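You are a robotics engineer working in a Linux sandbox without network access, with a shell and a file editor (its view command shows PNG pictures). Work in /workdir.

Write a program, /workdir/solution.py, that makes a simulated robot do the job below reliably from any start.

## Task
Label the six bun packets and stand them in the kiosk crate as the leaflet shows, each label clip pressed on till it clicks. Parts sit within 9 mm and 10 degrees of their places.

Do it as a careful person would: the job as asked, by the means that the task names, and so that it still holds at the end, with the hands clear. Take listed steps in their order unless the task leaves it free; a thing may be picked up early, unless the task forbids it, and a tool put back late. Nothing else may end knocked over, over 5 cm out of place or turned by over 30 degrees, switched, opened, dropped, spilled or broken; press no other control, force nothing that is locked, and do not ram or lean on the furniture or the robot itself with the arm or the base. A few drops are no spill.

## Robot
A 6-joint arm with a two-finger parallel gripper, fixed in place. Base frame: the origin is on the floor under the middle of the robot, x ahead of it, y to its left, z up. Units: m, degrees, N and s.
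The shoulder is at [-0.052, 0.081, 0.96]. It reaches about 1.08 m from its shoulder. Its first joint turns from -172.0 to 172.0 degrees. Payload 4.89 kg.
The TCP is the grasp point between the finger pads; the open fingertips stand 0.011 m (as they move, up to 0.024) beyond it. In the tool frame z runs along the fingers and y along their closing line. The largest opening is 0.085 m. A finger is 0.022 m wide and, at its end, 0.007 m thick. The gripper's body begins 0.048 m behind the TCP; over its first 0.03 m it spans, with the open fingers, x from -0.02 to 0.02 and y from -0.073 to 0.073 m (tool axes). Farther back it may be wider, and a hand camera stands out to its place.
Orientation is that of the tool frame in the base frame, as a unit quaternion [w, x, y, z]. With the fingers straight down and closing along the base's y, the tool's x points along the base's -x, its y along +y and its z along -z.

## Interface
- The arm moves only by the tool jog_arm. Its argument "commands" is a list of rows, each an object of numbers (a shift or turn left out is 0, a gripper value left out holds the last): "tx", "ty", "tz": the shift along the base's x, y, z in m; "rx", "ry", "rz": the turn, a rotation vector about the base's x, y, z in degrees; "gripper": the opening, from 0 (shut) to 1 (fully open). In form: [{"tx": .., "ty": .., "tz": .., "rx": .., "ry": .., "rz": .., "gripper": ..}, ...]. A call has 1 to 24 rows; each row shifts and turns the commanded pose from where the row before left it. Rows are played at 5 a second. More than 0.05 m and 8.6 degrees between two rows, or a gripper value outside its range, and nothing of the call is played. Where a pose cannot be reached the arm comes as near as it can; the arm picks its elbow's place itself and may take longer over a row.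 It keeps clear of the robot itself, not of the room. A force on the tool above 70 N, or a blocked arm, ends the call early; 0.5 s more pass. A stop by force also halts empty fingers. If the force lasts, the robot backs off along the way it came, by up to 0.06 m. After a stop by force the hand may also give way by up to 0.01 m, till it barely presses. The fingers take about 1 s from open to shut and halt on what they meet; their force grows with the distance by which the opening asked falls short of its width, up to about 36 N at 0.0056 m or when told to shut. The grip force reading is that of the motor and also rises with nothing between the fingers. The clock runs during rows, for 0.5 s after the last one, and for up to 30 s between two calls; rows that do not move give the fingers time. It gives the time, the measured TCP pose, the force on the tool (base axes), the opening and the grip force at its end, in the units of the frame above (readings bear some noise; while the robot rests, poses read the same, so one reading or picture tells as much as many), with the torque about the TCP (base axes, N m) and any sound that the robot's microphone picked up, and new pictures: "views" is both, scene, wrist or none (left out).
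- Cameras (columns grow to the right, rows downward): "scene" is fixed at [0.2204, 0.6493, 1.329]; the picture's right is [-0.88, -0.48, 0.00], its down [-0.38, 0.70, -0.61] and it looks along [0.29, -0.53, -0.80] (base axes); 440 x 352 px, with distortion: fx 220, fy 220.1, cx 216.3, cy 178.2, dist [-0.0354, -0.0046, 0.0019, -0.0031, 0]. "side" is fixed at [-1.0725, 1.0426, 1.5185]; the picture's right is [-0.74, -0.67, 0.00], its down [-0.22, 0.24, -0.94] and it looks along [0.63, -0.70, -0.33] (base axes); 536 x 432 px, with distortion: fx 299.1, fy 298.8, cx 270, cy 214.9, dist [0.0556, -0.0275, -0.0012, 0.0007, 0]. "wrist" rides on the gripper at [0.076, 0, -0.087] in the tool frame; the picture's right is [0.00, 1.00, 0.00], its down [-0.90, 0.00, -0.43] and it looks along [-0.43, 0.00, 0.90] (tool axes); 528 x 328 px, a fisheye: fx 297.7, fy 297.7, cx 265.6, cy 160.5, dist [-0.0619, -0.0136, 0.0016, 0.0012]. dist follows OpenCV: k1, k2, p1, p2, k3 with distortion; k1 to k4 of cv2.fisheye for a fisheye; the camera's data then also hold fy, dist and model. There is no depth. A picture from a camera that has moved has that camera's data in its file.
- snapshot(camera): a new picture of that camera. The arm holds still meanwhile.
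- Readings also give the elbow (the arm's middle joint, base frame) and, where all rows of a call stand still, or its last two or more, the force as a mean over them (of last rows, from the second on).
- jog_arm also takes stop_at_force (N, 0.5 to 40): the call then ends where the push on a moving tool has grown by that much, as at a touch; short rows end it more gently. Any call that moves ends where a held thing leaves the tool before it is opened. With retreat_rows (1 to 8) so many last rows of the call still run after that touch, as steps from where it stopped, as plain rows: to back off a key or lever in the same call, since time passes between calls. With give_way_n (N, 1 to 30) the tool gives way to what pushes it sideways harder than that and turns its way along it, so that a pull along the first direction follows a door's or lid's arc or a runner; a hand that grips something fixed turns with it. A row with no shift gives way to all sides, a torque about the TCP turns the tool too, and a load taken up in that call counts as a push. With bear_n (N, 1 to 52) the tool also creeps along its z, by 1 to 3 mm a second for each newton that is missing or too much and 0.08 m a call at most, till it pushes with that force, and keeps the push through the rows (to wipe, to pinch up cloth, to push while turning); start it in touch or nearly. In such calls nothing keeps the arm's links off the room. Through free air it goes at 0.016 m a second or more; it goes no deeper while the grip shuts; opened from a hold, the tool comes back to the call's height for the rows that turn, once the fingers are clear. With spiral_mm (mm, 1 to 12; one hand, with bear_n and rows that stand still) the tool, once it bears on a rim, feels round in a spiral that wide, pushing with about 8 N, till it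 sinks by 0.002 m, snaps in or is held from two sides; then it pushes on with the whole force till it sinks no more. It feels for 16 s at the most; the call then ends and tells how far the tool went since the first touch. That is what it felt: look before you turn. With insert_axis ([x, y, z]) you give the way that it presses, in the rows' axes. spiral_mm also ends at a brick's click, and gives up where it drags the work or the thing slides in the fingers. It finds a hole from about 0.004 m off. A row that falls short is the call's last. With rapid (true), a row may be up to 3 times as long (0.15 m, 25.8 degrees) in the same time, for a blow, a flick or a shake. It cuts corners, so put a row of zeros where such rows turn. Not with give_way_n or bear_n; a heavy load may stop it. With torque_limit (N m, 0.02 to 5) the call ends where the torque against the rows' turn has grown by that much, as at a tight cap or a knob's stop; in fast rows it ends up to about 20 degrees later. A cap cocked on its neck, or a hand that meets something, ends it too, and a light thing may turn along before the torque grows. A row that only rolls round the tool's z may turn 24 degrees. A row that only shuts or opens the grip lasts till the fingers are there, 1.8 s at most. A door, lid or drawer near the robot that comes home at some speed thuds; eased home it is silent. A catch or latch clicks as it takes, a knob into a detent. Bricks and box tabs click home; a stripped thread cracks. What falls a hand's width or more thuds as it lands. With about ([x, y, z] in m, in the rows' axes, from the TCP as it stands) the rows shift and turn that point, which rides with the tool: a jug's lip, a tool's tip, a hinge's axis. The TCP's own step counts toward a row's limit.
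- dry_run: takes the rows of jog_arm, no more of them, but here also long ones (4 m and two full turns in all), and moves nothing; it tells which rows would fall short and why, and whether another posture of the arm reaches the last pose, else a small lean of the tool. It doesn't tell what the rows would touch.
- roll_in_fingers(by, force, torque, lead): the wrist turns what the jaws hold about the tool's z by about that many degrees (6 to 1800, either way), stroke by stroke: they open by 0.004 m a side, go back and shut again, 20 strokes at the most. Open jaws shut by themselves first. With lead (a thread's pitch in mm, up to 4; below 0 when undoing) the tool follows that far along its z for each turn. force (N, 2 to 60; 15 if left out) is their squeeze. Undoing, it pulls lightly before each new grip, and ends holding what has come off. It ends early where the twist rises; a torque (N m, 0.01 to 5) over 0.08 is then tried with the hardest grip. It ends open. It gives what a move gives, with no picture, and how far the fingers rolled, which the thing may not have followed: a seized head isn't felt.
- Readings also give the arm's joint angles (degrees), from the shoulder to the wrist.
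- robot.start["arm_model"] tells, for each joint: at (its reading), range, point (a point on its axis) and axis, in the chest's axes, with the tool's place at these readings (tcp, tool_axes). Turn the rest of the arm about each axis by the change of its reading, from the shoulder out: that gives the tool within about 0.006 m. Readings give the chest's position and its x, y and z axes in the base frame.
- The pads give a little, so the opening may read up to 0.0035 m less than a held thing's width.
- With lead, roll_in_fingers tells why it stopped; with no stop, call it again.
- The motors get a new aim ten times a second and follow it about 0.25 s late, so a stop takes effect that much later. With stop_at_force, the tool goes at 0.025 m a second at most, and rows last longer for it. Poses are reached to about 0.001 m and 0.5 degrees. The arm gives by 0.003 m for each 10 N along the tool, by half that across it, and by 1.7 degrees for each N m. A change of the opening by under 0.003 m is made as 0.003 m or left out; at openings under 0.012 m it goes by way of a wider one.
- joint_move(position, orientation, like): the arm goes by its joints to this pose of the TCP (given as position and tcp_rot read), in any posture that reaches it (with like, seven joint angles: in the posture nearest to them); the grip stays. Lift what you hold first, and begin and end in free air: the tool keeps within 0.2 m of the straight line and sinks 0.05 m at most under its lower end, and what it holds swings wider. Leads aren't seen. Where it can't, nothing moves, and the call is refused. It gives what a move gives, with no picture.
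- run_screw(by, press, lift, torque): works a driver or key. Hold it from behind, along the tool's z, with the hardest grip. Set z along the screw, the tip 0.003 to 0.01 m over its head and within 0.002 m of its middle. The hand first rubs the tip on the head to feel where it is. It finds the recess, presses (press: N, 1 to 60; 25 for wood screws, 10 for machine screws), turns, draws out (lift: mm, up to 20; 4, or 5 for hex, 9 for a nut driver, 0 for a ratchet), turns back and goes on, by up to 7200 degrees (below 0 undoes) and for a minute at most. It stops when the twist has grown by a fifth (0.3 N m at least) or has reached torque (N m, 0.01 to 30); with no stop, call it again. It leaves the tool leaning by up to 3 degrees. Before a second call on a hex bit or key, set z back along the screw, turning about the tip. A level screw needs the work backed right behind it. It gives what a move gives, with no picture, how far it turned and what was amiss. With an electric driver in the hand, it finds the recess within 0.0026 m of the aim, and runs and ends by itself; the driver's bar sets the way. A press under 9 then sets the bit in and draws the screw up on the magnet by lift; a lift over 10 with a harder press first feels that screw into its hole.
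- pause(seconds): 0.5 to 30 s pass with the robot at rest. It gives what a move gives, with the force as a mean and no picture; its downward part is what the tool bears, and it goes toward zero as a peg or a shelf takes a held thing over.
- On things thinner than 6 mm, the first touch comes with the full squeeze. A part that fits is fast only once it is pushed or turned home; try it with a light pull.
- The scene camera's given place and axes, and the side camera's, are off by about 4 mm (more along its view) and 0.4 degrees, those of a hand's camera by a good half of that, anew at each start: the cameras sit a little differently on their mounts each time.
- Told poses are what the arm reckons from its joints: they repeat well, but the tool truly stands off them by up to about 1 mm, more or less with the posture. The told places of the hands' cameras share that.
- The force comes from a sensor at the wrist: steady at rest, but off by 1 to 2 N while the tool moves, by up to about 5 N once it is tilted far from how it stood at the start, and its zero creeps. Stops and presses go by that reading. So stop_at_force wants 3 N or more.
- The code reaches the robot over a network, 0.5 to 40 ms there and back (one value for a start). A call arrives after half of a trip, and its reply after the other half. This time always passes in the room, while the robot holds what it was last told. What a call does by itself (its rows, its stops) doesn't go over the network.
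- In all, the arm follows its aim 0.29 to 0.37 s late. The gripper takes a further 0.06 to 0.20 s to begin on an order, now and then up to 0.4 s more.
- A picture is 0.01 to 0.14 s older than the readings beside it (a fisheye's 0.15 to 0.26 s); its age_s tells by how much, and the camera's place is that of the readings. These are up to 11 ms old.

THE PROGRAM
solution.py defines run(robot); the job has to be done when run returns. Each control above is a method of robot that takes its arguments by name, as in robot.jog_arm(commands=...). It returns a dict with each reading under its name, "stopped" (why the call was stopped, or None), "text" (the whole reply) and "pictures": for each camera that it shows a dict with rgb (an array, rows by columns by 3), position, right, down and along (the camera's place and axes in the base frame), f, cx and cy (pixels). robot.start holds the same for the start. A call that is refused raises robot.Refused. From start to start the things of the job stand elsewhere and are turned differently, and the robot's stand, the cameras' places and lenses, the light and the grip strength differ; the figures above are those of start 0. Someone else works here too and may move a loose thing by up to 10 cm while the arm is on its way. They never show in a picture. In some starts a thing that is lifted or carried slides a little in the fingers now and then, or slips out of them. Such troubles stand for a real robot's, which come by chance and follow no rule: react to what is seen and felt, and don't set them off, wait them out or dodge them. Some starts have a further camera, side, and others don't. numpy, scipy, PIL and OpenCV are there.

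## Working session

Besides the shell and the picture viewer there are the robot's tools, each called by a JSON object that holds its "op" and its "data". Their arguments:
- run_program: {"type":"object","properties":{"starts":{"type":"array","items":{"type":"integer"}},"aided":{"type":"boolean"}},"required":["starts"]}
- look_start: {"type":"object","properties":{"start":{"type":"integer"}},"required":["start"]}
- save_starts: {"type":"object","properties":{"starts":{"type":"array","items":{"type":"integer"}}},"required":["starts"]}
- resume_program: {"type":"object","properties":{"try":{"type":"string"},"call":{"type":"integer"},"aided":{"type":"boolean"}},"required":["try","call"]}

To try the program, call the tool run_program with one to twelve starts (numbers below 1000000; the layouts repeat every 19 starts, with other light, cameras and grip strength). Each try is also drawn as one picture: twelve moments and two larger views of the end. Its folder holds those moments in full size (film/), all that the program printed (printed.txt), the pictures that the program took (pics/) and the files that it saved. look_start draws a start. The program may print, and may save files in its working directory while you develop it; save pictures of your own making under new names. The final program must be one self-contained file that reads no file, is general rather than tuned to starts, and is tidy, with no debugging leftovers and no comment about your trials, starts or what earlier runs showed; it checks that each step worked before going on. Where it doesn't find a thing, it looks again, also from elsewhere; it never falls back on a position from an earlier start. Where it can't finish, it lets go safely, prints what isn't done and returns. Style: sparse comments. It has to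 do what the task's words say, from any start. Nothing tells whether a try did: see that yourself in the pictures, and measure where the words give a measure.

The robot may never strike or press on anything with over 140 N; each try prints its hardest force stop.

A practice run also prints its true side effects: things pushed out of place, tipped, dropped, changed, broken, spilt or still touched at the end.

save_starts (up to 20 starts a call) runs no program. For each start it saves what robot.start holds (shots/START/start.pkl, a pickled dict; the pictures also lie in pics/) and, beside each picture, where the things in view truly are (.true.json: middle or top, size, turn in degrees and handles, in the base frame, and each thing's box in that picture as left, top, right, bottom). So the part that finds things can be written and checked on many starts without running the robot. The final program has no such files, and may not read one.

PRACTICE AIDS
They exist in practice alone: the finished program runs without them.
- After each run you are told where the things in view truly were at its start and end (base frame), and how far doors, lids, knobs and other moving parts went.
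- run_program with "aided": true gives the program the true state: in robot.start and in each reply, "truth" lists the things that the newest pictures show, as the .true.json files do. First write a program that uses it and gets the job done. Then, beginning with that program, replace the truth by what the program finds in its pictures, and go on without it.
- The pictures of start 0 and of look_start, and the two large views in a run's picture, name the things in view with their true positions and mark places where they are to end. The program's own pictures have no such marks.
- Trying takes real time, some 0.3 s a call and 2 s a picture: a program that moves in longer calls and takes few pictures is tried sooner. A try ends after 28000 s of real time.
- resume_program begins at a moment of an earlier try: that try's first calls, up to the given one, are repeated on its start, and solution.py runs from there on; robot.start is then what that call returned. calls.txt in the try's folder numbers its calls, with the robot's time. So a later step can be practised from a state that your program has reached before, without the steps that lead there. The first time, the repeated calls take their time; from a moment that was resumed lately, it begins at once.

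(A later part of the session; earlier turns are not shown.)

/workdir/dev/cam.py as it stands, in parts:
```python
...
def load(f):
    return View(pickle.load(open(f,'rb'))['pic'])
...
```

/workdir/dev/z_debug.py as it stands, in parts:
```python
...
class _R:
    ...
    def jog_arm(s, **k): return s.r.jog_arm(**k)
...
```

{"op": "run_program", "data": {"starts": [3,4,8,9], "aided": true}}

```text
start 3: the program ran to its end; ended at 1012 s after 521 calls; force stops 0; side effects: kiosk cocoa broken; kiosk sugared was dropped, not set down; kiosk cocoa was dropped, not set down; picture: runs/044_start3/film.png
truly, at the start (base frame, m): golden bun packet middle [0.653, 0.521, 0.819], turned 127.0 degrees; golden bun packet middle [0.967, -0.005, 0.819], turned -32.0 degrees; sugared bun packet middle [1.093, 0.161, 0.819], turned 21.0 degrees; sugared bun packet middle [0.671, 0.369, 0.819], turned -31.0 degrees; cocoa bun packet middle [0.534, 0.368, 0.819], turned 111.0 degrees; cocoa bun packet middle [1.02, 0.085, 0.819], turned -44.0 degrees; red label clip middle [0.616, 0.159, 0.777], turned -38.0 degrees; green label clip middle [0.556, 0.206, 0.777], turned -38.0 degrees; green label clip middle [0.736, 0.066, 0.777], turned -38.0 degrees; blue label clip middle [0.676, 0.112, 0.777], turned -38.0 degrees; red sticker middle [0.387, 0.529, 0.815], turned -45.0 degrees; label feeder middle [0.421, 0.563, 0.777], turned -45.0 degrees; gift box right inner wall middle [0.293, 0.619, 0.741], turned to 0.0 degrees (shut 90.0, open 0.0); gift box right front ear middle [0.189, 0.612, 0.741], turned to -0.0 degrees (shut 90.0, open 0.0); gift box right wall top middle [0.272, 0.64, 0.741], turned to 0.0 degrees (shut 90.0, open 0.0); gift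 box right outer wall middle [0.25, 0.662, 0.741], turned to 0.0 degrees (shut 90.0, open 0.0)
truly, at the end (base frame, m): golden bun packet middle [0.653, 0.521, 0.819], turned 127.0 degrees; golden bun packet middle [0.967, -0.005, 0.819], turned -32.0 degrees; sugared bun packet middle [0.881, 0.171, 0.827], turned -45.0 degrees; sugared bun packet middle [0.53, 0.322, 0.761], turned -127.0 degrees; cocoa bun packet middle [0.94, 0.217, 0.827], turned -46.0 degrees; cocoa bun packet middle [0.842, 0.324, 0.827], turned 135.0 degrees; red label clip middle [0.796, 0.019, 0.777], turned -38.0 degrees; red label clip middle [0.616, 0.159, 0.777], turned -38.0 degrees; green label clip middle [0.556, 0.206, 0.777], turned -38.0 degrees; green label clip middle [0.736, 0.065, 0.777], turned -38.0 degrees; blue label clip middle [0.676, 0.112, 0.777], turned -38.0 degrees; blue label clip middle [0.856, -0.028, 0.777], turned -38.0 degrees; wooden kiosk crate middle [0.834, 0.219, 0.776], turned -45.0 degrees; leaflet middle [0.962, 0.445, 0.873], turned -46.0 degrees; label rail middle [0.706, 0.089, 0.765], turned -38.0 degrees
truly, parts that move: gift box right inner wall turns from 90 (shut) to 0 (open) degrees: 0 at the start, 0 to 0 on the way, 0 at the end; gift box right front ear turns from 90 (shut) to 0 (open) degrees: -0 at the start, -0 to -0 on the way, -0 at the end; gift box right wall top turns from 90 (shut) to 0 (open) degrees: 0 at the start, 0 to 0 on the way, 0 at the end; gift box right outer wall turns from 90 (shut) to 0 (open) degrees: 0 at the start, 0 to 0 on the way, 0 at the end; gift box right lid wing turns from 90 (shut) to 0 (open) degrees: 0 at the start, 0 to 0 on the way, 0 at the end; gift box right back ear turns from 90 (shut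) to 0 (open) degrees: 0 at the start, 0 to 0 on the way, 0 at the end
Stopped: dropped on purpose.

start 4: the program ran to its end; ended at 1241 s after 634 calls; force stops 0; side effects: kiosk sugared broken; kiosk cocoa was dropped, not set down; kiosk sugared was dropped, not set down; kiosk golden was dropped, not set down; kiosk cocoa was dropped, not set down; kiosk sugared was dropped, not set down; picture: runs/044_start4/film.png
truly, at the start (base frame, m): golden bun packet middle [0.714, 0.576, 0.819], turned -64.0 degrees; golden bun packet middle [0.926, 0.066, 0.819], turned -78.0 degrees; sugared bun packet middle [1.089, 0.229, 0.819], turned -112.0 degrees; sugared bun packet middle [0.612, 0.428, 0.819], turned -70.0 degrees; cocoa bun packet middle [0.909, 0.434, 0.819], turned 142.0 degrees; cocoa bun packet middle [1.042, 0.13, 0.819], turned -41.0 degrees; red label clip middle [0.728, 0.151, 0.777], turned -42.0 degrees; red label clip middle [0.558, 0.303, 0.777], turned -42.0 degrees; green label clip middle [0.501, 0.354, 0.777], turned -42.0 degrees; green label clip middle [0.672, 0.202, 0.777], turned -42.0 degrees; blue label clip middle [0.615, 0.252, 0.777], turned -42.0 degrees; blue label clip middle [0.785, 0.101, 0.777], turned -42.0 degrees; label rail middle [0.643, 0.227, 0.765], turned -42.0 degrees
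truly, at the end (base frame, m): golden bun packet middle [0.734, 0.29, 0.827], turned -45.0 degrees; golden bun packet middle [0.83, 0.192, 0.827], turned 135.0 degrees; sugared bun packet middle [0.787, 0.339, 0.827], turned 134.0 degrees; sugared bun packet middle [0.878, 0.241, 0.826], turned 135.0 degrees; cocoa bun packet middle [0.938, 0.29, 0.827], turned 135.0 degrees; cocoa bun packet middle [0.837, 0.391, 0.827], turned 139.0 degrees; red label clip middle [0.728, 0.151, 0.777], turned -42.0 degrees; red label clip middle [0.558, 0.303, 0.777], turned -42.0 degrees; green label clip middle [0.501, 0.354, 0.777], turned -42.0 degrees; green label clip middle [0.672, 0.202, 0.777], turned -42.0 degrees; blue label clip middle [0.615, 0.252, 0.777], turned -42.0 degrees; blue label clip middle [0.785, 0.101, 0.777], turned -42.0 degrees; wooden kiosk crate middle [0.833, 0.291, 0.776], turned -45.0 degrees; label rail middle [0.643, 0.227, 0.765], turned -42.0 degrees; leaflet middle [1.037, 0.544, 0.873], turned -44.0 degrees
truly, parts that move: gift box right inner wall turns from 90 (shut) to 0 (open) degrees: 0 at the start, 0 to 0 on the way, 0 at the end; gift box right lid wing turns from 90 (shut) to 0 (open) degrees: 0 at the start, 0 to 0 on the way, 0 at the end

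start 8: the program ran to its end; ended at 802 s after 437 calls; force stops 0; side effects: kiosk golden was dropped, not set down; kiosk golden was dropped, not set down; kiosk sugared was dropped, not set down; kiosk sugared was dropped, not set down; picture: runs/044_start8/film.png
truly, at the start (base frame, m): golden bun packet middle [0.769, 0.409, 0.819], turned 24.0 degrees; golden bun packet middle [0.956, -0.14, 0.819], turned -48.0 degrees; sugared bun packet middle [1.091, -0.012, 0.819], turned -52.0 degrees; sugared bun packet middle [0.647, 0.313, 0.819], turned -17.0 degrees; cocoa bun packet middle [0.572, 0.24, 0.819], turned -49.0 degrees; cocoa bun packet middle [1.031, -0.097, 0.819], turned -45.0 degrees; red label clip middle [0.798, -0.106, 0.777], turned -49.0 degrees; red label clip middle [0.647, 0.065, 0.777], turned -49.0 degrees; green label clip middle [0.597, 0.122, 0.777], turned -49.0 degrees; green label clip middle [0.748, -0.049, 0.777], turned -49.0 degrees; blue label clip middle [0.697, 0.008, 0.777], turned -49.0 degrees; blue label clip middle [0.848, -0.163, 0.777], turned -49.0 degrees; label rail middle [0.722, -0.021, 0.765], turned -49.0 degrees; red sticker middle [0.423, 0.423, 0.815], turned -45.0 degrees; wooden kiosk crate middle [0.87, 0.113, 0.776], turned -45.0 degrees; label feeder middle [0.457, 0.457, 0.777], turned -45.0 degrees
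truly, at the end (base frame, m): golden bun packet middle [0.768, 0.111, 0.827], turned -45.0 degrees; golden bun packet middle [0.868, 0.013, 0.827], turned -45.0 degrees; sugared bun packet middle [0.821, 0.162, 0.827], turned -45.0 degrees; sugared bun packet middle [0.919, 0.064, 0.827], turned -45.0 degrees; cocoa bun packet middle [0.869, 0.214, 0.827], turned -45.0 degrees; cocoa bun packet middle [0.972, 0.112, 0.827], turned -45.0 degrees; red label clip middle [0.798, -0.106, 0.777], turned -49.0 degrees; red label clip middle [0.647, 0.065, 0.777], turned -49.0 degrees; green label clip middle [0.597, 0.122, 0.777], turned -49.0 degrees; green label clip middle [0.748, -0.049, 0.777], turned -49.0 degrees; blue label clip middle [0.697, 0.008, 0.777], turned -49.0 degrees; blue label clip middle [0.848, -0.163, 0.777], turned -49.0 degrees; wooden kiosk crate middle [0.87, 0.114, 0.776], turned -45.0 degrees; label rail middle [0.722, -0.021, 0.765], turned -49.0 degrees; leaflet middle [1.069, 0.376, 0.873], turned -42.0 degrees
truly, parts that move: gift box right inner wall turns from 90 (shut) to 0 (open) degrees: 0 at the start, 0 to 0 on the way, 0 at the end; gift box right wall top turns from 90 (shut) to 0 (open) degrees: 0 at the start, 0 to 0 on the way, 0 at the end; gift box right lid wing turns from 90 (shut) to 0 (open) degrees: 0 at the start, 0 to 0 on the way, 0 at the end

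start 9: the program ran to its end; ended at 768 s after 415 calls; force stops 0; side effects: kiosk sugared broken; picture: runs/044_start9/film.png
truly, at the start (base frame, m): golden bun packet middle [0.699, 0.408, 0.819], turned 157.0 degrees; golden bun packet middle [0.994, -0.077, 0.819], turned -127.0 degrees; sugared bun packet middle [1.054, 0.096, 0.819], turned 126.0 degrees; sugared bun packet middle [0.731, 0.56, 0.819], turned -99.0 degrees; cocoa bun packet middle [0.533, 0.408, 0.819], turned 69.0 degrees; cocoa bun packet middle [1.008, 0.046, 0.819], turned -43.0 degrees; red label clip middle [0.834, -0.003, 0.777], turned -46.0 degrees; red label clip middle [0.675, 0.161, 0.777], turned -46.0 degrees; green label clip middle [0.622, 0.215, 0.777], turned -46.0 degrees; green label clip middle [0.781, 0.052, 0.777], turned -46.0 degrees; blue label clip middle [0.728, 0.106, 0.777], turned -46.0 degrees; blue label clip middle [0.887, -0.057, 0.777], turned -46.0 degrees; label rail middle [0.755, 0.079, 0.765], turned -46.0 degrees
truly, at the end (base frame, m): golden bun packet middle [0.699, 0.408, 0.819], turned 157.0 degrees; golden bun packet middle [0.994, -0.077, 0.819], turned -127.0 degrees; sugared bun packet middle [0.593, 0.628, 0.819], turned -134.0 degrees; sugared bun packet middle [0.774, 0.205, 0.811], turned 135.0 degrees; cocoa bun packet middle [0.839, 0.316, 0.827], turned -45.0 degrees; cocoa bun packet middle [0.935, 0.218, 0.827], turned -45.0 degrees; red label clip middle [0.834, -0.003, 0.777], turned -46.0 degrees; red label clip middle [0.675, 0.161, 0.777], turned -46.0 degrees; green label clip middle [0.622, 0.215, 0.777], turned -46.0 degrees; green label clip middle [0.781, 0.052, 0.777], turned -46.0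 degrees; blue label clip middle [0.728, 0.106, 0.777], turned -46.0 degrees; blue label clip middle [0.887, -0.057, 0.777], turned -46.0 degrees; label feeder middle [0.421, 0.563, 0.777], turned -45.0 degrees; red sticker middle [0.387, 0.529, 0.815], turned -45.0 degrees; gift box right lid wing middle [0.352, 0.786, 0.741], turned to 0.0 degrees (shut 90.0, open 0.0); gift box right inner wall middle [0.293, 0.619, 0.741], turned to 0.0 degrees (shut 90.0, open 0.0)
truly, parts that move: gift box right inner wall turns from 90 (shut) to 0 (open) degrees: 0 at the start, 0 to 0 on the way, 0 at the end; gift box right outer wall turns from 90 (shut) to 0 (open) degrees: 0 at the start, 0 to 0 on the way, 0 at the end; gift box right lid wing turns from 90 (shut) to 0 (open) degrees: 0 at the start, 0 to 0 on the way, 0 at the end
Stopped: a sugared packet did not go all the way down.
```

```bash
cd /workdir; grep -E "DROP|OFF|take |tip_up|-> lower|!! fill [^d]|back_off" runs/044_start8/log.txt | grep -v -- "-> take" | sed -E 's/ +/ /g; s/bun packet//; s/pitch.*cost [0-9]+//' | cut -c1-140
```

```text
[33] take sugared@[ 1.09 -0.013 0.74 ]  to [0.653 0.522 0.74 ]
[79] -> lower 0.0460 of 0.060 F [3.7 1.1 1. ] 
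[82] take cocoa@[ 1.031 -0.098 0.74 ]  to [0.969 0.114 0.748]
[105] DROP cocoa at [0.0584 0.072 0.2435] 11/13
[115] OFF cocoa  [0.963, 0.119, 0.827] yaw -45.0 tilt 0 by 0.409
[133] take cocoa@[0.963 0.117 0.748]  to [0.969 0.114 0.748]
[167] -> lower 0.0749 of 0.090 F [-0.2 1.5 -0.4] 
[170] take cocoa@[0.572 0.239 0.74 ]  to [0.871 0.212 0.748]
[193] DROP cocoa at [-0.069 0.072 0.242] 10/12
[202] OFF cocoa  [0.854, 0.193, 0.827] yaw -45.0 tilt 28 by 0.140
[251] tip_up cocoa@[0.876 0.219 0.758] TILT 26 z [-0.29 -0.32 0.9 ]  to [0.877 0.22 0.749]
[282] -> tip_up 0.0401 [ 0.1 -0.1 0.5] 
[286] OFF cocoa  [0.878, 0.216, 0.827] yaw -45.0 tilt 0 by 0.034
[304] take cocoa@[0.878 0.215 0.748]  to [0.871 0.212 0.748]
[337] -> lower 0.0756 of 0.090 F [0. 0.3 1.4] 
[340] take sugared@[0.647 0.313 0.74 ]  to [0.918 0.063 0.748]
[360] DROP sugared at [-0.0442 -0.0009 0.3541] 5/17
[369] OFF sugared  [0.815, 0.161, 0.843] yaw -42.0 tilt 25 by 0.396
[435] take sugared@[0.834 0.143 0.767] TILT 19 z [-0.25 0.22 0.94]  to [0.555 0.281 0.74 ]
[486] -> lower 0.0411 of 0.060 F [-0.3 0.4 1.2] 
[519] take sugared@[0.554 0.281 0.74 ]  to [0.918 0.063 0.748]
[557] -> lower 0.0744 of 0.090 F [-0.3 0.5 1.7] 
[560] take sugared@[0.653 0.522 0.74 ]  to [0.82 0.161 0.748]
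[583] DROP sugared at [-0.069 -0. 0.3092] 9/14
[592] OFF sugared  [0.816, 0.162, 0.827] yaw -45.0 tilt 0 by 0.142
[610] take sugared@[0.816 0.162 0.748]  to [0.82 0.161 0.748]
[640] -> lower 0.0746 of 0.090 F [0.4 0.3 1.5] 
[643] take golden@[ 0.954 -0.141 0.74 ]  to [0.867 0.013 0.748]
[660] DROP golden at [ 0.0647 -0.072 0.3328] 7/13
[669] OFF golden  [0.869, 0.013, 0.827] yaw -45.0 tilt 0 by 0.407
[687] take golden@[0.868 0.011 0.748]  to [0.867 0.013 0.748]
[720] -> lower 0.0747 of 0.090 F [0.4 0.4 1.4] 
[723] take golden@[0.769 0.407 0.74 ]  to [0.77 0.11 0.748]
[743] DROP golden at [-0.069 -0.072 0.3316] 9/15
[752] OFF golden  [0.773, 0.109, 0.827] yaw -45.0 tilt 0 by 0.135
[770] take golden@[0.773 0.108 0.748]  to [0.77 0.11 0.748]
[798] -> lower 0.0744 of 0.090 F [0. 0.4 1.2] 
```

```bash
cd /workdir; for s in 3 4 9; do echo == $s; grep -E "DROP|OFF|take |tip_up|-> lower|!! fill [^d]|back_off|reply" runs/044_start$s/log.txt | grep -vE -- "-> take|heard: thud'\]|at a touch|lower 0.0(7|4)[3-6]" | sed -E 's/ +/ /g; s/bun packet//; s/open.*cost [0-9]+//' | cut -c1-130; done
```

```text
== 3
[30] take cocoa@[1.019 0.085 0.74 ] pitch 25  to [0.934 0.22 0.748]
[55] DROP cocoa at [0.0771 0.0637 0.3554] 4/13
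[65] OFF cocoa  [0.895, 0.341, 0.797] yaw -140.0 tilt 90 by 0.364
[107] take cocoa@[0.912 0.325 0.74 ] pitch 15  to [0.934 0.22 0.748]
[124] back_off width 0.0 F [-0.02 -0.72 0.66] off [-0.0105 -0.2819 -0.1762]
[127] !! take the grip missed a cocoa packet
[127] !! fill the grip missed a cocoa packet
[176] take cocoa@[0.953 0.285 0.797] TILT 90 z [-0.72 0.69 0. ] pitch 40  to [0.565 0.683 0.74 ]
[251] take cocoa@[0.532 0.368 0.74 ] pitch 10  to [0.933 0.22 0.748]
[299] take cocoa@[0.564 0.683 0.74 ] pitch 0  to [0.836 0.318 0.748]
[323] DROP cocoa at [-0.0724 0.0665 0.354 ] 4/12
[332] OFF cocoa  [0.832, 0.283, 0.845] yaw -28.0 tilt 49 by 0.121
[383] take cocoa@[0.809 0.34 0.796] TILT 51 z [ 0.26 -0.73 0.63] pitch 0  to [0.508 0.372 0.74 ]
[456] take cocoa@[0.504 0.368 0.74 ] pitch 0  to [0.836 0.318 0.748]
[500] take sugared@[0.672 0.37 0.74 ] pitch 0  to [0.883 0.169 0.748]
[519] DROP sugared at [-0.0354 0.0058 0.3541] 5/18
[528] OFF sugared  [0.809, 0.292, 0.843] yaw -26.0 tilt 44 by 0.313
[561] OFF cocoa  [0.842, 0.324, 0.827] yaw 136.0 tilt 0 by 0.008
[579] take sugared@[1.092 0.16 0.74 ] pitch 35  to [0.883 0.169 0.748]
[633] !! fill no sugared packet can be reached
[640] OFF sugared  [0.804, 0.296, 0.842] yaw -32.0 tilt 37 by 0.007
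[690] !! fill no sugared packet can be reached
[758] !! fill no sugared packet can be reached
[826] !! fill no sugared packet can be reached
[895] take sugared@[0.806 0.248 0.782] TILT 39 z [-0.04 0.62 0.78] pitch 30  to [0.55 0.357 0.74 ]
[949] -> lower 0.0429 of 0.060 F [-0.8 0.6 -0.5] 
[982] take sugared@[0.552 0.358 0.74 ] pitch 0  to [0.785 0.267 0.748]
[1010] DROP sugared at [-0.14 -0.0201 0.354 ] 1/14
== 4
[32] take sugared@[1.088 0.23 0.74 ] pitch 50  to [0.489 0.489 0.74 ]
[74] take cocoa@[0.91 0.434 0.74 ] pitch 35  to [0.934 0.292 0.748]
[98] DROP cocoa at [0.0547 0.072 0.2874] 12/16
[110] OFF cocoa  [0.935, 0.291, 0.827] yaw 135.0 tilt 0 by 0.193
[129] take cocoa@[0.935 0.29 0.748] pitch 20  to [0.934 0.292 0.748]
[164] take cocoa@[1.043 0.131 0.74 ] pitch 35  to [0.836 0.39 0.748]
[182] DROP cocoa at [-0.0729 0.0714 0.3546] 10/19
[193] OFF cocoa  [0.839, 0.407, 0.844] yaw -31.0 tilt 49 by 0.149
[235] take cocoa@[0.876 0.355 0.796] TILT 51 z [-0.45 0.64 0.62] pitch 0  to [0.603 0.687 0.74 ]
[310] take cocoa@[0.604 0.69 0.74 ] pitch 0  to [0.836 0.39 0.748]
[351] take sugared@[0.613 0.429 0.74 ] pitch 0  to [0.883 0.241 0.748]
[377] DROP sugared at [-0.0991 -0.0229 0.3541] 6/30
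[385] OFF sugared  [0.81, 0.3, 0.826] yaw -99.0 tilt 74 by 0.375
[404] take sugared@[0.793 0.332 0.748] pitch 0  to [0.883 0.241 0.748]
[424] back_off width 0.0 F [ 0.34 -0.17 -0.03] off [0.1943 0.1089 0.3 ]
[428] !! take the grip missed a sugared packet
[428] !! fill the grip missed a sugared packet
[489] tip_up sugared@[0.778 0.25 0.81 ] TILT 74 z [0.16 0.95 0.28] pitch 50  to [0.78 0.235 0.79 ]
[521] back_off width 0.0 F [-4.05 -1.26 2.12] off [0.0038 0.3221 0.2683]
[524] !! tip_up the grip missed a sugared packet
[588] tip_up sugared@[0.734 0.316 0.812] TILT 75 z [ 0.95 -0.2 0.25] pitch 40  to [0.719 0.324 0.792]
[616] back_off width 0.0 F [-2.19 2.58 -1.88] off [-0.6205 0.1089 0.0794]
[620] !! tip_up the grip missed a sugared packet
[631] OFF sugared  [0.798, 0.306, 0.807] yaw -109.0 tilt 90 by 0.102
[685] tip_up sugared@[0.723 0.334 0.81 ] TILT 88 z [ 0.93 -0.37 0.04] pitch 30  to [0.704 0.342 0.789]
[726] OFF sugared  [0.597, 0.43, 0.856] yaw -141.0 tilt 14 by 0.009
[732] -> lower 0.0277 of 0.060 F [-2.2 1.6 -0.8] 
[735] -> tip_up 0.0239 [-2.7 0.8 -1.3] 
[760] take sugared@[0.604 0.436 0.74 ] pitch 0  to [0.881 0.242 0.748]
[801] -> lower 0.0854 of 0.090 F [0.1 0. 2. ] 
[804] take sugared@[0.487 0.49 0.74 ] pitch 0  to [0.784 0.34 0.748]
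[828] DROP sugared at [-0.069 0. 0.354] 6/13
[838] OFF sugared  [0.785, 0.341, 0.827] yaw 134.0 tilt 0 by 0.138
[857] take sugared@[0.785 0.343 0.748] pitch 0  to [0.784 0.34 0.748]
[895] take golden@[0.924 0.067 0.74 ] pitch 0  to [0.831 0.192 0.748]
[918] DROP golden at [ 0.1134 -0.0849 0.354 ] 10/29
[927] OFF golden  [0.855, 0.147, 0.891] yaw -170.0 tilt 0 by 0.456
[966] OFF golden  [0.855, 0.144, 0.892] yaw -170.0 tilt 2 by 0.459
[974] OFF golden  [0.854, 0.147, 0.891] yaw -169.0 tilt 0 by 0.456
[978] take golden@[0.852 0.145 0.81 ] pitch 0  to [0.831 0.192 0.748]
[1027] -> lower 0.0773 of 0.090 F [-0.2 0. 0.9] 
[1030] take golden@[0.714 0.575 0.74 ] pitch 0  to [0.733 0.289 0.748]
[1057] DROP golden at [-0.1269 -0.0211 0.3542] 4/23
[1066] OFF golden  [0.538, 0.454, 0.761] yaw -85.0 tilt 90 by 0.398
[1114] tip_up golden@[0.618 0.461 0.761] TILT 90 z [-1. -0.09 0. ] pitch 0  to [0.639 0.463 0.74 ]
[1150] -> tip_up 0.04 [ 0.7 0.1 -0.6] 
[1157] OFF golden  [0.654, 0.464, 0.819] yaw -85.0 tilt 0 by 0.129
[1204] take golden@[0.654 0.464 0.74 ] pitch 0  to [0.733 0.289 0.748]
== 9
[31] take sugared@[1.054 0.097 0.74 ] pitch 50  to [0.607 0.641 0.74 ]
[73] take cocoa@[1.007 0.046 0.74 ] pitch 20  to [0.933 0.22 0.748]
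[98] DROP cocoa at [0.0604 0.072 0.2884] 10/14
[108] OFF cocoa  [0.912, 0.206, 0.827] yaw -45.0 tilt 28 by 0.430
[144] tip_up cocoa@[0.934 0.226 0.758] TILT 20 z [-0.25 -0.22 0.94] pitch 10  to [0.935 0.227 0.751]
[168] -> tip_up 0.0401 [ 0.1 0.1 -0.6] 
[175] OFF cocoa  [0.936, 0.23, 0.827] yaw -45.0 tilt 0 by 0.031
[193] take cocoa@[0.935 0.229 0.748] pitch 10  to [0.933 0.22 0.748]
[229] take cocoa@[0.532 0.408 0.74 ] pitch 0  to [0.835 0.318 0.748]
[254] DROP cocoa at [-0.069 0.072 0.242] 13/14
[263] OFF cocoa  [0.836, 0.319, 0.827] yaw -45.0 tilt 0 by 0.139
[280] take cocoa@[0.836 0.317 0.748] pitch 0  to [0.835 0.318 0.748]
[313] take sugared@[0.73 0.558 0.74 ] pitch 0  to [0.882 0.17 0.748]
[334] DROP sugared at [-0.0209 0.0431 0.354 ] 9/24
[343] OFF sugared  [0.777, 0.202, 0.811] yaw 135.0 tilt 87 by 0.472
[389] take sugared@[0.607 0.642 0.74 ] pitch 0  to [0.882 0.17 0.748]
[424] -> lower 0.0009 of 0.090 F [-0.1 0.4 0.2] 
[425] !! fill a sugared packet did not go all the way down
[439] -> lower 0.0424 of 0.060 F [-0.4 0.6 0.1] 
[494] take sugared@[0.601 0.638 0.74 ] pitch 0  to [0.882 0.17 0.748]
[531] -> lower 0.0009 of 0.090 F [-0.5 -0.7 1. ] 
[532] !! fill a sugared packet did not go all the way down
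[602] take sugared@[0.598 0.636 0.74 ] pitch 0  to [0.882 0.17 0.748]
[639] -> lower 0.0005 of 0.090 F [-0.3 -0.6 1. ] 
[640] !! fill a sugared packet did not go all the way down
[713] take sugared@[0.595 0.633 0.74 ] pitch 0  to [0.882 0.17 0.748]
[749] -> lower 0.0003 of 0.090 F [-0.1 -0.5 1.6] 
[750] !! fill a sugared packet did not go all the way down
```

```bash
cd /workdir; python3 - <<'EOF'
import pickle,glob
fs=sorted(glob.glob('runs/044_start9/v*.pkl'))
keys=set()
for f in fs:
    for t in pickle.load(open(f,'rb'))['truth']: keys|=set(t)
print(keys)
print([t for t in pickle.load(open(fs[-1],'rb'))['truth'] if 'sugared' in t['name']])
EOF
grep -n "examine" runs/044_start9/log.txt | sed -n 3,14p | cut -c1-200; grep -E "^\[(33[0-9]|34[0-9]|35[0-9]|36[0-9]|37[0-9]|38[0-9])\]" runs/044_start9/log.txt | grep view | tr '\n' ' '
```

```text
{'size', 'now', 'axis', 'moves', 'handles', 'foot_top_z', 'tilt', 'pivot', 'centre', 'shut_open', 'name', 'yaw'}
[{'name': 'sugared bun packet', 'centre': [0.882, 0.169, 0.906], 'size': [0.114, 0.042, 0.158], 'yaw': 135.0, 'tilt': 1, 'foot_top_z': [0.826, 0.986]}, {'name': 'sugared bun packet', 'centre': [0.775, 0.204, 0.811], 'size': [0.114, 0.042, 0.158], 'yaw': 135.0, 'tilt': 86, 'foot_top_z': [0.784, 0.838]}]
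110:[361] examine sugared [0.7864 0.1815 0.825 ]
116:[389]   -> examine True missing [] last ['sugared@[0.832 0.258 0.815] TILT 90 z [-0.7  -0.71 -0.  ]'] [0.7763 0.2024 0.8148] 
138:[467] examine sugared [0.8203 0.2154 0.825 ]
144:[494]   -> examine True missing [] last ['sugared@[0.832 0.26  0.815] TILT 90 z [-0.71 -0.71 -0.  ]'] [0.7757 0.204  0.8151] 
166:[575] examine sugared [0.8203 0.2154 0.825 ]
172:[602]   -> examine True missing [] last ['sugared@[0.831 0.26  0.815] TILT 90 z [-0.71 -0.71 -0.  ]'] [0.7747 0.2046 0.8148] 
194:[683] examine sugared [0.8203 0.2154 0.825 ]
200:[713]   -> examine True missing [] last ['sugared@[0.83  0.261 0.815] TILT 90 z [-0.71 -0.71 -0.  ]'] [0.7741 0.205  0.815 ] 
[343]    view 39 [347]    view 40 [350]    view 41 [353]    view 42 [357]    view 43 [361]    view 44 [371]    view 45 [374]    view 46 [378]    view 47 [385]    view 48 [389]    view 49 
```

```bash
cd /workdir; echo "def run(robot): pass" > solution.py; for s in 3; do for t in 130 250 456 535; do awk -v t=$t '$2>=t {print; exit}' runs/044_start$s/calls.txt; done; done; for t in 430 530 625 740; do awk -v t=$t '$2>=t {print; exit}' runs/044_start4/calls.txt; done
```

```text
72 134.8 s jog_arm
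134 250.7 s jog_arm
239 456.5 s jog_arm
280 535.4 s jog_arm
223 434.0 s jog_arm
270 531.5 s jog_arm
316 626.9 s jog_arm
371 740.1 s jog_arm
```

{"op": "resume_program", "data": {"try": "runs/044_start3", "call": 134}}

```text
start 3: the program ran to its end; ended at 251 s after 0 calls; force stops 0; side effects: none; picture: runs/045_start3/film.png
truly, at the start (base frame, m): golden bun packet middle [0.653, 0.521, 0.819], turned 127.0 degrees; golden bun packet middle [0.967, -0.005, 0.819], turned -32.0 degrees; sugared bun packet middle [1.093, 0.161, 0.819], turned 21.0 degrees; sugared bun packet middle [0.671, 0.369, 0.819], turned -31.0 degrees; cocoa bun packet middle [0.534, 0.368, 0.819], turned 111.0 degrees; cocoa bun packet middle [1.02, 0.085, 0.819], turned -44.0 degrees; red label clip middle [0.616, 0.159, 0.777], turned -38.0 degrees; green label clip middle [0.556, 0.206, 0.777], turned -38.0 degrees; green label clip middle [0.736, 0.066, 0.777], turned -38.0 degrees; blue label clip middle [0.676, 0.112, 0.777], turned -38.0 degrees; red sticker middle [0.387, 0.529, 0.815], turned -45.0 degrees; label feeder middle [0.421, 0.563, 0.777], turned -45.0 degrees; gift box right inner wall middle [0.293, 0.619, 0.741], turned to 0.0 degrees (shut 90.0, open 0.0); gift box right front ear middle [0.189, 0.612, 0.741], turned to -0.0 degrees (shut 90.0, open 0.0); gift box right wall top middle [0.272, 0.64, 0.741], turned to 0.0 degrees (shut 90.0, open 0.0); gift box right outer wall middle [0.25, 0.662, 0.741], turned to 0.0 degrees (shut 90.0, open 0.0)
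truly, at the end (base frame, m): golden bun packet middle [0.653, 0.521, 0.819], turned 127.0 degrees; golden bun packet middle [0.967, -0.005, 0.819], turned -32.0 degrees; sugared bun packet middle [1.093, 0.161, 0.819], turned 21.0 degrees; sugared bun packet middle [0.671, 0.369, 0.819], turned -31.0 degrees; cocoa bun packet middle [0.534, 0.368, 0.819], turned 111.0 degrees; cocoa bun packet middle [0.565, 0.682, 0.819], turned 53.0 degrees; red label clip middle [0.796, 0.019, 0.777], turned -38.0 degrees; red label clip middle [0.616, 0.159, 0.777], turned -38.0 degrees; green label clip middle [0.556, 0.206, 0.777], turned -38.0 degrees; green label clip middle [0.736, 0.066, 0.777], turned -38.0 degrees; blue label clip middle [0.676, 0.112, 0.777], turned -38.0 degrees; blue label clip middle [0.856, -0.028, 0.777], turned -38.0 degrees; wooden kiosk crate middle [0.834, 0.219, 0.776], turned -45.0 degrees; label rail middle [0.706, 0.089, 0.765], turned -38.0 degrees; leaflet middle [0.962, 0.445, 0.873], turned -46.0 degrees
truly, parts that move: gift box right inner wall turns from 90 (shut) to 0 (open) degrees: 0 at the start, 0 to 0 on the way, 0 at the end; gift box right front ear turns from 90 (shut) to 0 (open) degrees: -0 at the start, -0 to -0 on the way, -0 at the end; gift box right wall top turns from 90 (shut) to 0 (open) degrees: 0 at the start, 0 to 0 on the way, 0 at the end; gift box right outer wall turns from 90 (shut) to 0 (open) degrees: 0 at the start, 0 to 0 on the way, 0 at the end; gift box right lid wing turns from 90 (shut) to 0 (open) degrees: 0 at the start, 0 to 0 on the way, 0 at the end; gift box right back ear turns from 90 (shut) to 0 (open) degrees: 0 at the start, 0 to 0 on the way, 0 at the end
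```

{"op": "resume_program", "data": {"try": "runs/044_start4", "call": 270}}

```text
start 4: the program ran to its end; ended at 532 s after 0 calls; force stops 0; side effects: kiosk cocoa was dropped, not set down; kiosk cocoa was dropped, not set down; kiosk sugared was dropped, not set down; picture: runs/046_start4/film.png
truly, at the start (base frame, m): golden bun packet middle [0.714, 0.576, 0.819], turned -64.0 degrees; golden bun packet middle [0.926, 0.066, 0.819], turned -78.0 degrees; sugared bun packet middle [1.089, 0.229, 0.819], turned -112.0 degrees; sugared bun packet middle [0.612, 0.428, 0.819], turned -70.0 degrees; cocoa bun packet middle [0.909, 0.434, 0.819], turned 142.0 degrees; cocoa bun packet middle [1.042, 0.13, 0.819], turned -41.0 degrees; red label clip middle [0.728, 0.151, 0.777], turned -42.0 degrees; red label clip middle [0.558, 0.303, 0.777], turned -42.0 degrees; green label clip middle [0.501, 0.354, 0.777], turned -42.0 degrees; green label clip middle [0.672, 0.202, 0.777], turned -42.0 degrees; blue label clip middle [0.615, 0.252, 0.777], turned -42.0 degrees; blue label clip middle [0.785, 0.101, 0.777], turned -42.0 degrees; label rail middle [0.643, 0.227, 0.765], turned -42.0 degrees
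truly, at the end (base frame, m): golden bun packet middle [0.714, 0.576, 0.819], turned -64.0 degrees; golden bun packet middle [0.926, 0.066, 0.819], turned -78.0 degrees; sugared bun packet middle [0.488, 0.489, 0.819], turned -131.0 degrees; sugared bun packet middle [0.81, 0.3, 0.826], turned -99.0 degrees; cocoa bun packet middle [0.94, 0.288, 0.827], turned 135.0 degrees; cocoa bun packet middle [0.839, 0.39, 0.827], turned 139.0 degrees; red label clip middle [0.728, 0.151, 0.777], turned -42.0 degrees; red label clip middle [0.558, 0.303, 0.777], turned -42.0 degrees; green label clip middle [0.501, 0.354, 0.777], turned -42.0 degrees; green label clip middle [0.672, 0.202, 0.777], turned -42.0 degrees; blue label clip middle [0.615, 0.252, 0.777], turned -42.0 degrees; blue label clip middle [0.785, 0.101, 0.777], turned -42.0 degrees; wooden kiosk crate middle [0.834, 0.29, 0.776], turned -45.0 degrees; label rail middle [0.643, 0.227, 0.765], turned -42.0 degrees
truly, parts that move: gift box right inner wall turns from 90 (shut) to 0 (open) degrees: 0 at the start, 0 to 0 on the way, 0 at the end; gift box right lid wing turns from 90 (shut) to 0 (open) degrees: 0 at the start, 0 to 0 on the way, 0 at the end
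```

{"op": "resume_program", "data": {"try": "runs/044_start3", "call": 239}}

```text
start 3: the program ran to its end; ended at 457 s after 0 calls; force stops 0; side effects: kiosk cocoa broken; picture: runs/047_start3/film.png
truly, at the start (base frame, m): golden bun packet middle [0.653, 0.521, 0.819], turned 127.0 degrees; golden bun packet middle [0.967, -0.005, 0.819], turned -32.0 degrees; sugared bun packet middle [1.093, 0.161, 0.819], turned 21.0 degrees; sugared bun packet middle [0.671, 0.369, 0.819], turned -31.0 degrees; cocoa bun packet middle [0.534, 0.368, 0.819], turned 111.0 degrees; cocoa bun packet middle [1.02, 0.085, 0.819], turned -44.0 degrees; red label clip middle [0.616, 0.159, 0.777], turned -38.0 degrees; green label clip middle [0.556, 0.206, 0.777], turned -38.0 degrees; green label clip middle [0.736, 0.066, 0.777], turned -38.0 degrees; blue label clip middle [0.676, 0.112, 0.777], turned -38.0 degrees; red sticker middle [0.387, 0.529, 0.815], turned -45.0 degrees; label feeder middle [0.421, 0.563, 0.777], turned -45.0 degrees; gift box right inner wall middle [0.293, 0.619, 0.741], turned to 0.0 degrees (shut 90.0, open 0.0); gift box right front ear middle [0.189, 0.612, 0.741], turned to -0.0 degrees (shut 90.0, open 0.0); gift box right wall top middle [0.272, 0.64, 0.741], turned to 0.0 degrees (shut 90.0, open 0.0); gift box right outer wall middle [0.25, 0.662, 0.741], turned to 0.0 degrees (shut 90.0, open 0.0)
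truly, at the end (base frame, m): golden bun packet middle [0.653, 0.521, 0.819], turned 127.0 degrees; golden bun packet middle [0.967, -0.005, 0.819], turned -32.0 degrees; sugared bun packet middle [1.093, 0.161, 0.819], turned 21.0 degrees; sugared bun packet middle [0.671, 0.369, 0.819], turned -31.0 degrees; cocoa bun packet middle [0.94, 0.217, 0.827], turned -46.0 degrees; cocoa bun packet middle [0.505, 0.369, 0.819], turned -140.0 degrees; red label clip middle [0.796, 0.019, 0.777], turned -38.0 degrees; red label clip middle [0.616, 0.159, 0.777], turned -38.0 degrees; green label clip middle [0.556, 0.206, 0.777], turned -38.0 degrees; green label clip middle [0.736, 0.066, 0.777], turned -38.0 degrees; blue label clip middle [0.676, 0.112, 0.777], turned -38.0 degrees; blue label clip middle [0.856, -0.028, 0.777], turned -38.0 degrees; wooden kiosk crate middle [0.834, 0.219, 0.776], turned -45.0 degrees; label rail middle [0.706, 0.089, 0.765], turned -38.0 degrees; leaflet middle [0.962, 0.445, 0.873], turned -46.0 degrees
truly, parts that move: gift box right inner wall turns from 90 (shut) to 0 (open) degrees: 0 at the start, 0 to 0 on the way, 0 at the end; gift box right front ear turns from 90 (shut) to 0 (open) degrees: -0 at the start, -0 to -0 on the way, -0 at the end; gift box right wall top turns from 90 (shut) to 0 (open) degrees: 0 at the start, 0 to 0 on the way, 0 at the end; gift box right outer wall turns from 90 (shut) to 0 (open) degrees: 0 at the start, 0 to 0 on the way, 0 at the end; gift box right lid wing turns from 90 (shut) to 0 (open) degrees: 0 at the start, 0 to 0 on the way, 0 at the end; gift box right back ear turns from 90 (shut) to 0 (open) degrees: 0 at the start, 0 to 0 on the way, 0 at the end
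```

{"op": "resume_program", "data": {"try": "runs/044_start4", "call": 316}}

```text
start 4: the program ran to its end; ended at 627 s after 0 calls; force stops 0; side effects: kiosk cocoa was dropped, not set down; kiosk cocoa was dropped, not set down; kiosk sugared was dropped, not set down; picture: runs/048_start4/film.png
truly, at the start (base frame, m): golden bun packet middle [0.714, 0.576, 0.819], turned -64.0 degrees; golden bun packet middle [0.926, 0.066, 0.819], turned -78.0 degrees; sugared bun packet middle [1.089, 0.229, 0.819], turned -112.0 degrees; sugared bun packet middle [0.612, 0.428, 0.819], turned -70.0 degrees; cocoa bun packet middle [0.909, 0.434, 0.819], turned 142.0 degrees; cocoa bun packet middle [1.042, 0.13, 0.819], turned -41.0 degrees; red label clip middle [0.728, 0.151, 0.777], turned -42.0 degrees; red label clip middle [0.558, 0.303, 0.777], turned -42.0 degrees; green label clip middle [0.501, 0.354, 0.777], turned -42.0 degrees; green label clip middle [0.672, 0.202, 0.777], turned -42.0 degrees; blue label clip middle [0.615, 0.252, 0.777], turned -42.0 degrees; blue label clip middle [0.785, 0.101, 0.777], turned -42.0 degrees; label rail middle [0.643, 0.227, 0.765], turned -42.0 degrees
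truly, at the end (base frame, m): golden bun packet middle [0.714, 0.576, 0.819], turned -64.0 degrees; golden bun packet middle [0.926, 0.066, 0.819], turned -78.0 degrees; sugared bun packet middle [0.488, 0.489, 0.819], turned -131.0 degrees; sugared bun packet middle [0.798, 0.306, 0.807], turned -109.0 degrees; cocoa bun packet middle [0.94, 0.288, 0.827], turned 135.0 degrees; cocoa bun packet middle [0.839, 0.39, 0.827], turned 139.0 degrees; red label clip middle [0.728, 0.151, 0.777], turned -42.0 degrees; red label clip middle [0.558, 0.303, 0.777], turned -42.0 degrees; green label clip middle [0.501, 0.354, 0.777], turned -42.0 degrees; green label clip middle [0.672, 0.202, 0.777], turned -42.0 degrees; blue label clip middle [0.615, 0.252, 0.777], turned -42.0 degrees; blue label clip middle [0.785, 0.101, 0.777], turned -42.0 degrees; wooden kiosk crate middle [0.834, 0.29, 0.776], turned -45.0 degrees; label rail middle [0.643, 0.227, 0.765], turned -42.0 degrees; leaflet middle [1.037, 0.544, 0.873], turned -44.0 degrees
```

```bash
cd /workdir; awk '{t=substr($1,2)+0} t>=378 && t<=430' runs/044_start3/log.txt | cut -c1-220; echo; awk '{t=substr($1,2)+0} t>=230 && t<=280' runs/044_start4/log.txt | cut -c1-220; echo;  awk '{t=substr($1,2)+0} t>=684 && t<=736' runs/044_start4/log.txt | cut -c1-220; awk '$2>=383 && $2<=425' runs/044_start3/calls.txt | tr '\n' ';'
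```

```text
[379]    view 48
[383]    view 49
[383]   -> examine True missing [] last ['cocoa@[0.809 0.34  0.796] TILT 51 z [ 0.26 -0.73  0.63]'] [0.8299 0.2826 0.8457] 
[383]   -> survey missing [] placed 1 crate [0.8342 0.2181 0.74  ] -45.1 mount [0.0021 0.0011 0.0007] cpu 16
[383] set_aside cocoa@[0.809 0.34  0.796] TILT 51 z [ 0.26 -0.73  0.63]
[383] take cocoa@[0.809 0.34  0.796] TILT 51 z [ 0.26 -0.73  0.63] pitch 0 open 0.03 mis 0 cost 10 to [0.508 0.372 0.74 ]
[404]    view 50
[412]   -> take width 0.0019 F [-1.13  2.28 -1.92] 
[425]    view 51
[425]   -> carry shift 0.0 true-est [-2.2 -0.3 -0. ] yaw 0.1 tilt 3/0.2 
[429]   -> lower 0.0432 of 0.060 F [-0.3 -0.3 -0.2] 

[230]    view 27
[235]    view 28
[235]   -> examine True missing [] last ['cocoa@[0.876 0.355 0.796] TILT 51 z [-0.45  0.64  0.62]'] [0.8401 0.4059 0.8453] 
[235]   -> survey missing [] placed 1 crate [0.8342 0.2903 0.74  ] -45.0 mount [-0.0007  0.0028 -0.0015] cpu 17
[235] set_aside cocoa@[0.876 0.355 0.796] TILT 51 z [-0.45  0.64  0.62]
[235] take cocoa@[0.876 0.355 0.796] TILT 51 z [-0.45  0.64  0.62] pitch 0 open 0.03 mis 0 cost 27 to [0.603 0.687 0.74 ]
[255]    view 29
[262]   -> take width 0.002 F [ 0.33 -2.66  2.96] 
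[274]    view 30
[274]   -> carry shift 0.0 true-est [-0.8 -0.8 -0. ] yaw 0.0 tilt 3/0.3 
[280]   -> lower 0.0433 of 0.060 F [ 0.3 -0.4 -0.6] 

[685]    view 81
[685]   -> examine True missing [] last ['sugared@[0.723 0.334 0.81 ] TILT 88 z [ 0.93 -0.37  0.04]'] [0.7965 0.3056 0.8128] 
[685]   -> survey missing [] placed 2 crate [0.8343 0.2903 0.74  ] -45.1 mount [-0.0007  0.0028 -0.0015] cpu 20
[685] set_aside sugared@[0.723 0.334 0.81 ] TILT 88 z [ 0.93 -0.37  0.04]
[685] tip_up sugared@[0.723 0.334 0.81 ] TILT 88 z [ 0.93 -0.37  0.04] pitch 30 open 0.044 mis 55 cost 38 to [0.704 0.342 0.789]
[701]    view 82
[726]    view 83
[726]    OFF sugared bun packet [0.597, 0.43, 0.856] yaw -141.0 tilt 14 by 0.009
[726]   -> carry shift 0.0 true-est [ 5.4  1.2 -6.6] yaw -0.3 tilt 14/0.6 
[732]   -> lower 0.0277 of 0.060 F [-2.2  1.6 -0.8] 
[735]   -> tip_up 0.0239 [-2.7  0.8 -1.3] 
[735] survey
203 390.6 s jog_arm;204 396.1 s jog_arm;205 401.6 s jog_arm;206 403.3 s jog_arm;207 404.2 s jog_arm;208 404.2 s snapshot;209 405.4 s jog_arm;210 408.1 s jog_arm;211 409.1 s jog_arm;212 410.2 s jog_arm;213 411.9 s jog_arm;214 417.5 s jog_arm;215 422.9 s jog_arm;216 423.8 s jog_arm;217 424.7 s jog_arm;218 424.7 s snapshot;
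```

{"op": "resume_program", "data": {"try": "runs/044_start3", "call": 213}}

```text
start 3: the program ran to its end; ended at 412 s after 0 calls; force stops 0; side effects: kiosk cocoa broken; kiosk cocoa is still touched; picture: runs/049_start3/film.png
truly, at the start (base frame, m): golden bun packet middle [0.653, 0.521, 0.819], turned 127.0 degrees; golden bun packet middle [0.967, -0.005, 0.819], turned -32.0 degrees; sugared bun packet middle [1.093, 0.161, 0.819], turned 21.0 degrees; sugared bun packet middle [0.671, 0.369, 0.819], turned -31.0 degrees; cocoa bun packet middle [0.534, 0.368, 0.819], turned 111.0 degrees; cocoa bun packet middle [1.02, 0.085, 0.819], turned -44.0 degrees; red label clip middle [0.616, 0.159, 0.777], turned -38.0 degrees; green label clip middle [0.556, 0.206, 0.777], turned -38.0 degrees; green label clip middle [0.736, 0.066, 0.777], turned -38.0 degrees; blue label clip middle [0.676, 0.112, 0.777], turned -38.0 degrees; red sticker middle [0.387, 0.529, 0.815], turned -45.0 degrees; label feeder middle [0.421, 0.563, 0.777], turned -45.0 degrees; gift box right inner wall middle [0.293, 0.619, 0.741], turned to 0.0 degrees (shut 90.0, open 0.0); gift box right front ear middle [0.189, 0.612, 0.741], turned to -0.0 degrees (shut 90.0, open 0.0); gift box right wall top middle [0.272, 0.64, 0.741], turned to 0.0 degrees (shut 90.0, open 0.0); gift box right outer wall middle [0.25, 0.662, 0.741], turned to 0.0 degrees (shut 90.0, open 0.0)
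truly, at the end (base frame, m): golden bun packet middle [0.653, 0.521, 0.819], turned 127.0 degrees; golden bun packet middle [0.967, -0.005, 0.819], turned -32.0 degrees; sugared bun packet middle [1.093, 0.161, 0.819], turned 21.0 degrees; sugared bun packet middle [0.671, 0.369, 0.819], turned -31.0 degrees; cocoa bun packet middle [0.94, 0.217, 0.827], turned -46.0 degrees; cocoa bun packet middle [0.832, 0.282, 0.845], turned -31.0 degrees; red label clip middle [0.616, 0.159, 0.777], turned -38.0 degrees; green label clip middle [0.556, 0.206, 0.777], turned -38.0 degrees; green label clip middle [0.736, 0.066, 0.777], turned -38.0 degrees; blue label clip middle [0.676, 0.112, 0.777], turned -38.0 degrees; wooden kiosk crate middle [0.834, 0.219, 0.776], turned -45.0 degrees; label rail middle [0.706, 0.089, 0.765], turned -38.0 degrees; leaflet middle [0.962, 0.445, 0.873], turned -46.0 degrees
truly, parts that move: gift box right inner wall turns from 90 (shut) to 0 (open) degrees: 0 at the start, 0 to 0 on the way, 0 at the end; gift box right front ear turns from 90 (shut) to 0 (open) degrees: -0 at the start, -0 to -0 on the way, -0 at the end; gift box right wall top turns from 90 (shut) to 0 (open) degrees: 0 at the start, 0 to 0 on the way, 0 at the end; gift box right outer wall turns from 90 (shut) to 0 (open) degrees: 0 at the start, 0 to 0 on the way, 0 at the end; gift box right lid wing turns from 90 (shut) to 0 (open) degrees: 0 at the start, 0 to 0 on the way, 0 at the end; gift box right back ear turns from 90 (shut) to 0 (open) degrees: 0 at the start, 0 to 0 on the way, 0 at the end
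```

```bash
cd /workdir; cat > solution.py <<'EOF'
import numpy as np
from scipy.spatial.transform import Rotation
def run(robot):
    w,*xyz=robot.start['tcp_rot']; R=Rotation.from_quat([*xyz,w]).as_matrix(); n=R[:,1]*np.sign(R[2,1])*0.005
    r=robot.jog_arm(commands=[dict(tx=n[0],ty=n[1],tz=n[2]),dict(tx=0),dict(tx=0)]); print(r['wrist_force'],r['torque'])
    r=robot.jog_arm(commands=[dict(gripper=0),dict(tx=0)]); print(r['wrist_force'],r['torque'],r['grip_width'])
    r=robot.jog_arm(commands=[dict(tz=0.02)]*3+[dict(tx=0)]*3); print(r['wrist_force'],r['torque'],r['grip_width'])
EOF
```

```text
(no output)
```

{"op": "resume_program", "data": {"try": "runs/044_start3", "call": 212}}

```text
start 3: the program ran to its end; ended at 415 s after 3 calls; force stops 0; side effects: kiosk cocoa is still touched; picture: runs/050_start3/film.png
truly, at the start (base frame, m): golden bun packet middle [0.653, 0.521, 0.819], turned 127.0 degrees; golden bun packet middle [0.967, -0.005, 0.819], turned -32.0 degrees; sugared bun packet middle [1.093, 0.161, 0.819], turned 21.0 degrees; sugared bun packet middle [0.671, 0.369, 0.819], turned -31.0 degrees; cocoa bun packet middle [0.534, 0.368, 0.819], turned 111.0 degrees; cocoa bun packet middle [1.02, 0.085, 0.819], turned -44.0 degrees; red label clip middle [0.616, 0.159, 0.777], turned -38.0 degrees; green label clip middle [0.556, 0.206, 0.777], turned -38.0 degrees; green label clip middle [0.736, 0.066, 0.777], turned -38.0 degrees; blue label clip middle [0.676, 0.112, 0.777], turned -38.0 degrees; red sticker middle [0.387, 0.529, 0.815], turned -45.0 degrees; label feeder middle [0.421, 0.563, 0.777], turned -45.0 degrees; gift box right inner wall middle [0.293, 0.619, 0.741], turned to 0.0 degrees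 (shut 90.0, open 0.0); gift box right front ear middle [0.189, 0.612, 0.741], turned to -0.0 degrees (shut 90.0, open 0.0); gift box right wall top middle [0.272, 0.64, 0.741], turned to 0.0 degrees (shut 90.0, open 0.0); gift box right outer wall middle [0.25, 0.662, 0.741], turned to 0.0 degrees (shut 90.0, open 0.0)
truly, at the end (base frame, m): golden bun packet middle [0.653, 0.521, 0.819], turned 127.0 degrees; golden bun packet middle [0.967, -0.005, 0.819], turned -32.0 degrees; sugared bun packet middle [1.093, 0.161, 0.819], turned 21.0 degrees; sugared bun packet middle [0.671, 0.369, 0.819], turned -31.0 degrees; cocoa bun packet middle [0.94, 0.217, 0.827], turned -46.0 degrees; cocoa bun packet middle [0.834, 0.285, 0.905], turned -31.0 degrees; red label clip middle [0.616, 0.159, 0.777], turned -38.0 degrees; green label clip middle [0.556, 0.206, 0.777], turned -38.0 degrees; green label clip middle [0.736, 0.066, 0.777], turned -38.0 degrees; blue label clip middle [0.676, 0.112, 0.777], turned -38.0 degrees; wooden kiosk crate middle [0.835, 0.219, 0.776], turned -45.0 degrees; leaflet middle [0.962, 0.445, 0.873], turned -46.0 degrees; label rail middle [0.706, 0.089, 0.765], turned -38.0 degrees
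truly, parts that move: gift box right inner wall turns from 90 (shut) to 0 (open) degrees: 0 at the start, 0 to 0 on the way, 0 at the end; gift box right front ear turns from 90 (shut) to 0 (open) degrees: -0 at the start, -0 to -0 on the way, -0 at the end; gift box right wall top turns from 90 (shut) to 0 (open) degrees: 0 at the start, 0 to 0 on the way, 0 at the end; gift box right outer wall turns from 90 (shut) to 0 (open) degrees: 0 at the start, 0 to 0 on the way, 0 at the end; gift box right lid wing turns from 90 (shut) to 0 (open) degrees: 0 at the start, 0 to 0 on the way, 0 at the end; gift box right back ear turns from 90 (shut) to 0 (open) degrees: 0 at the start, 0 to 0 on the way, 0 at the end
[-2.0, 1.7, -2.0] [0.09, -0.12, -0.2]
[-2.2, 1.9, -2.3] [0.01, -0.1, -0.17] 0.0019
[-1.5, 1.7, -3.5] [0.09, -0.06, -0.17] 0.0019
```

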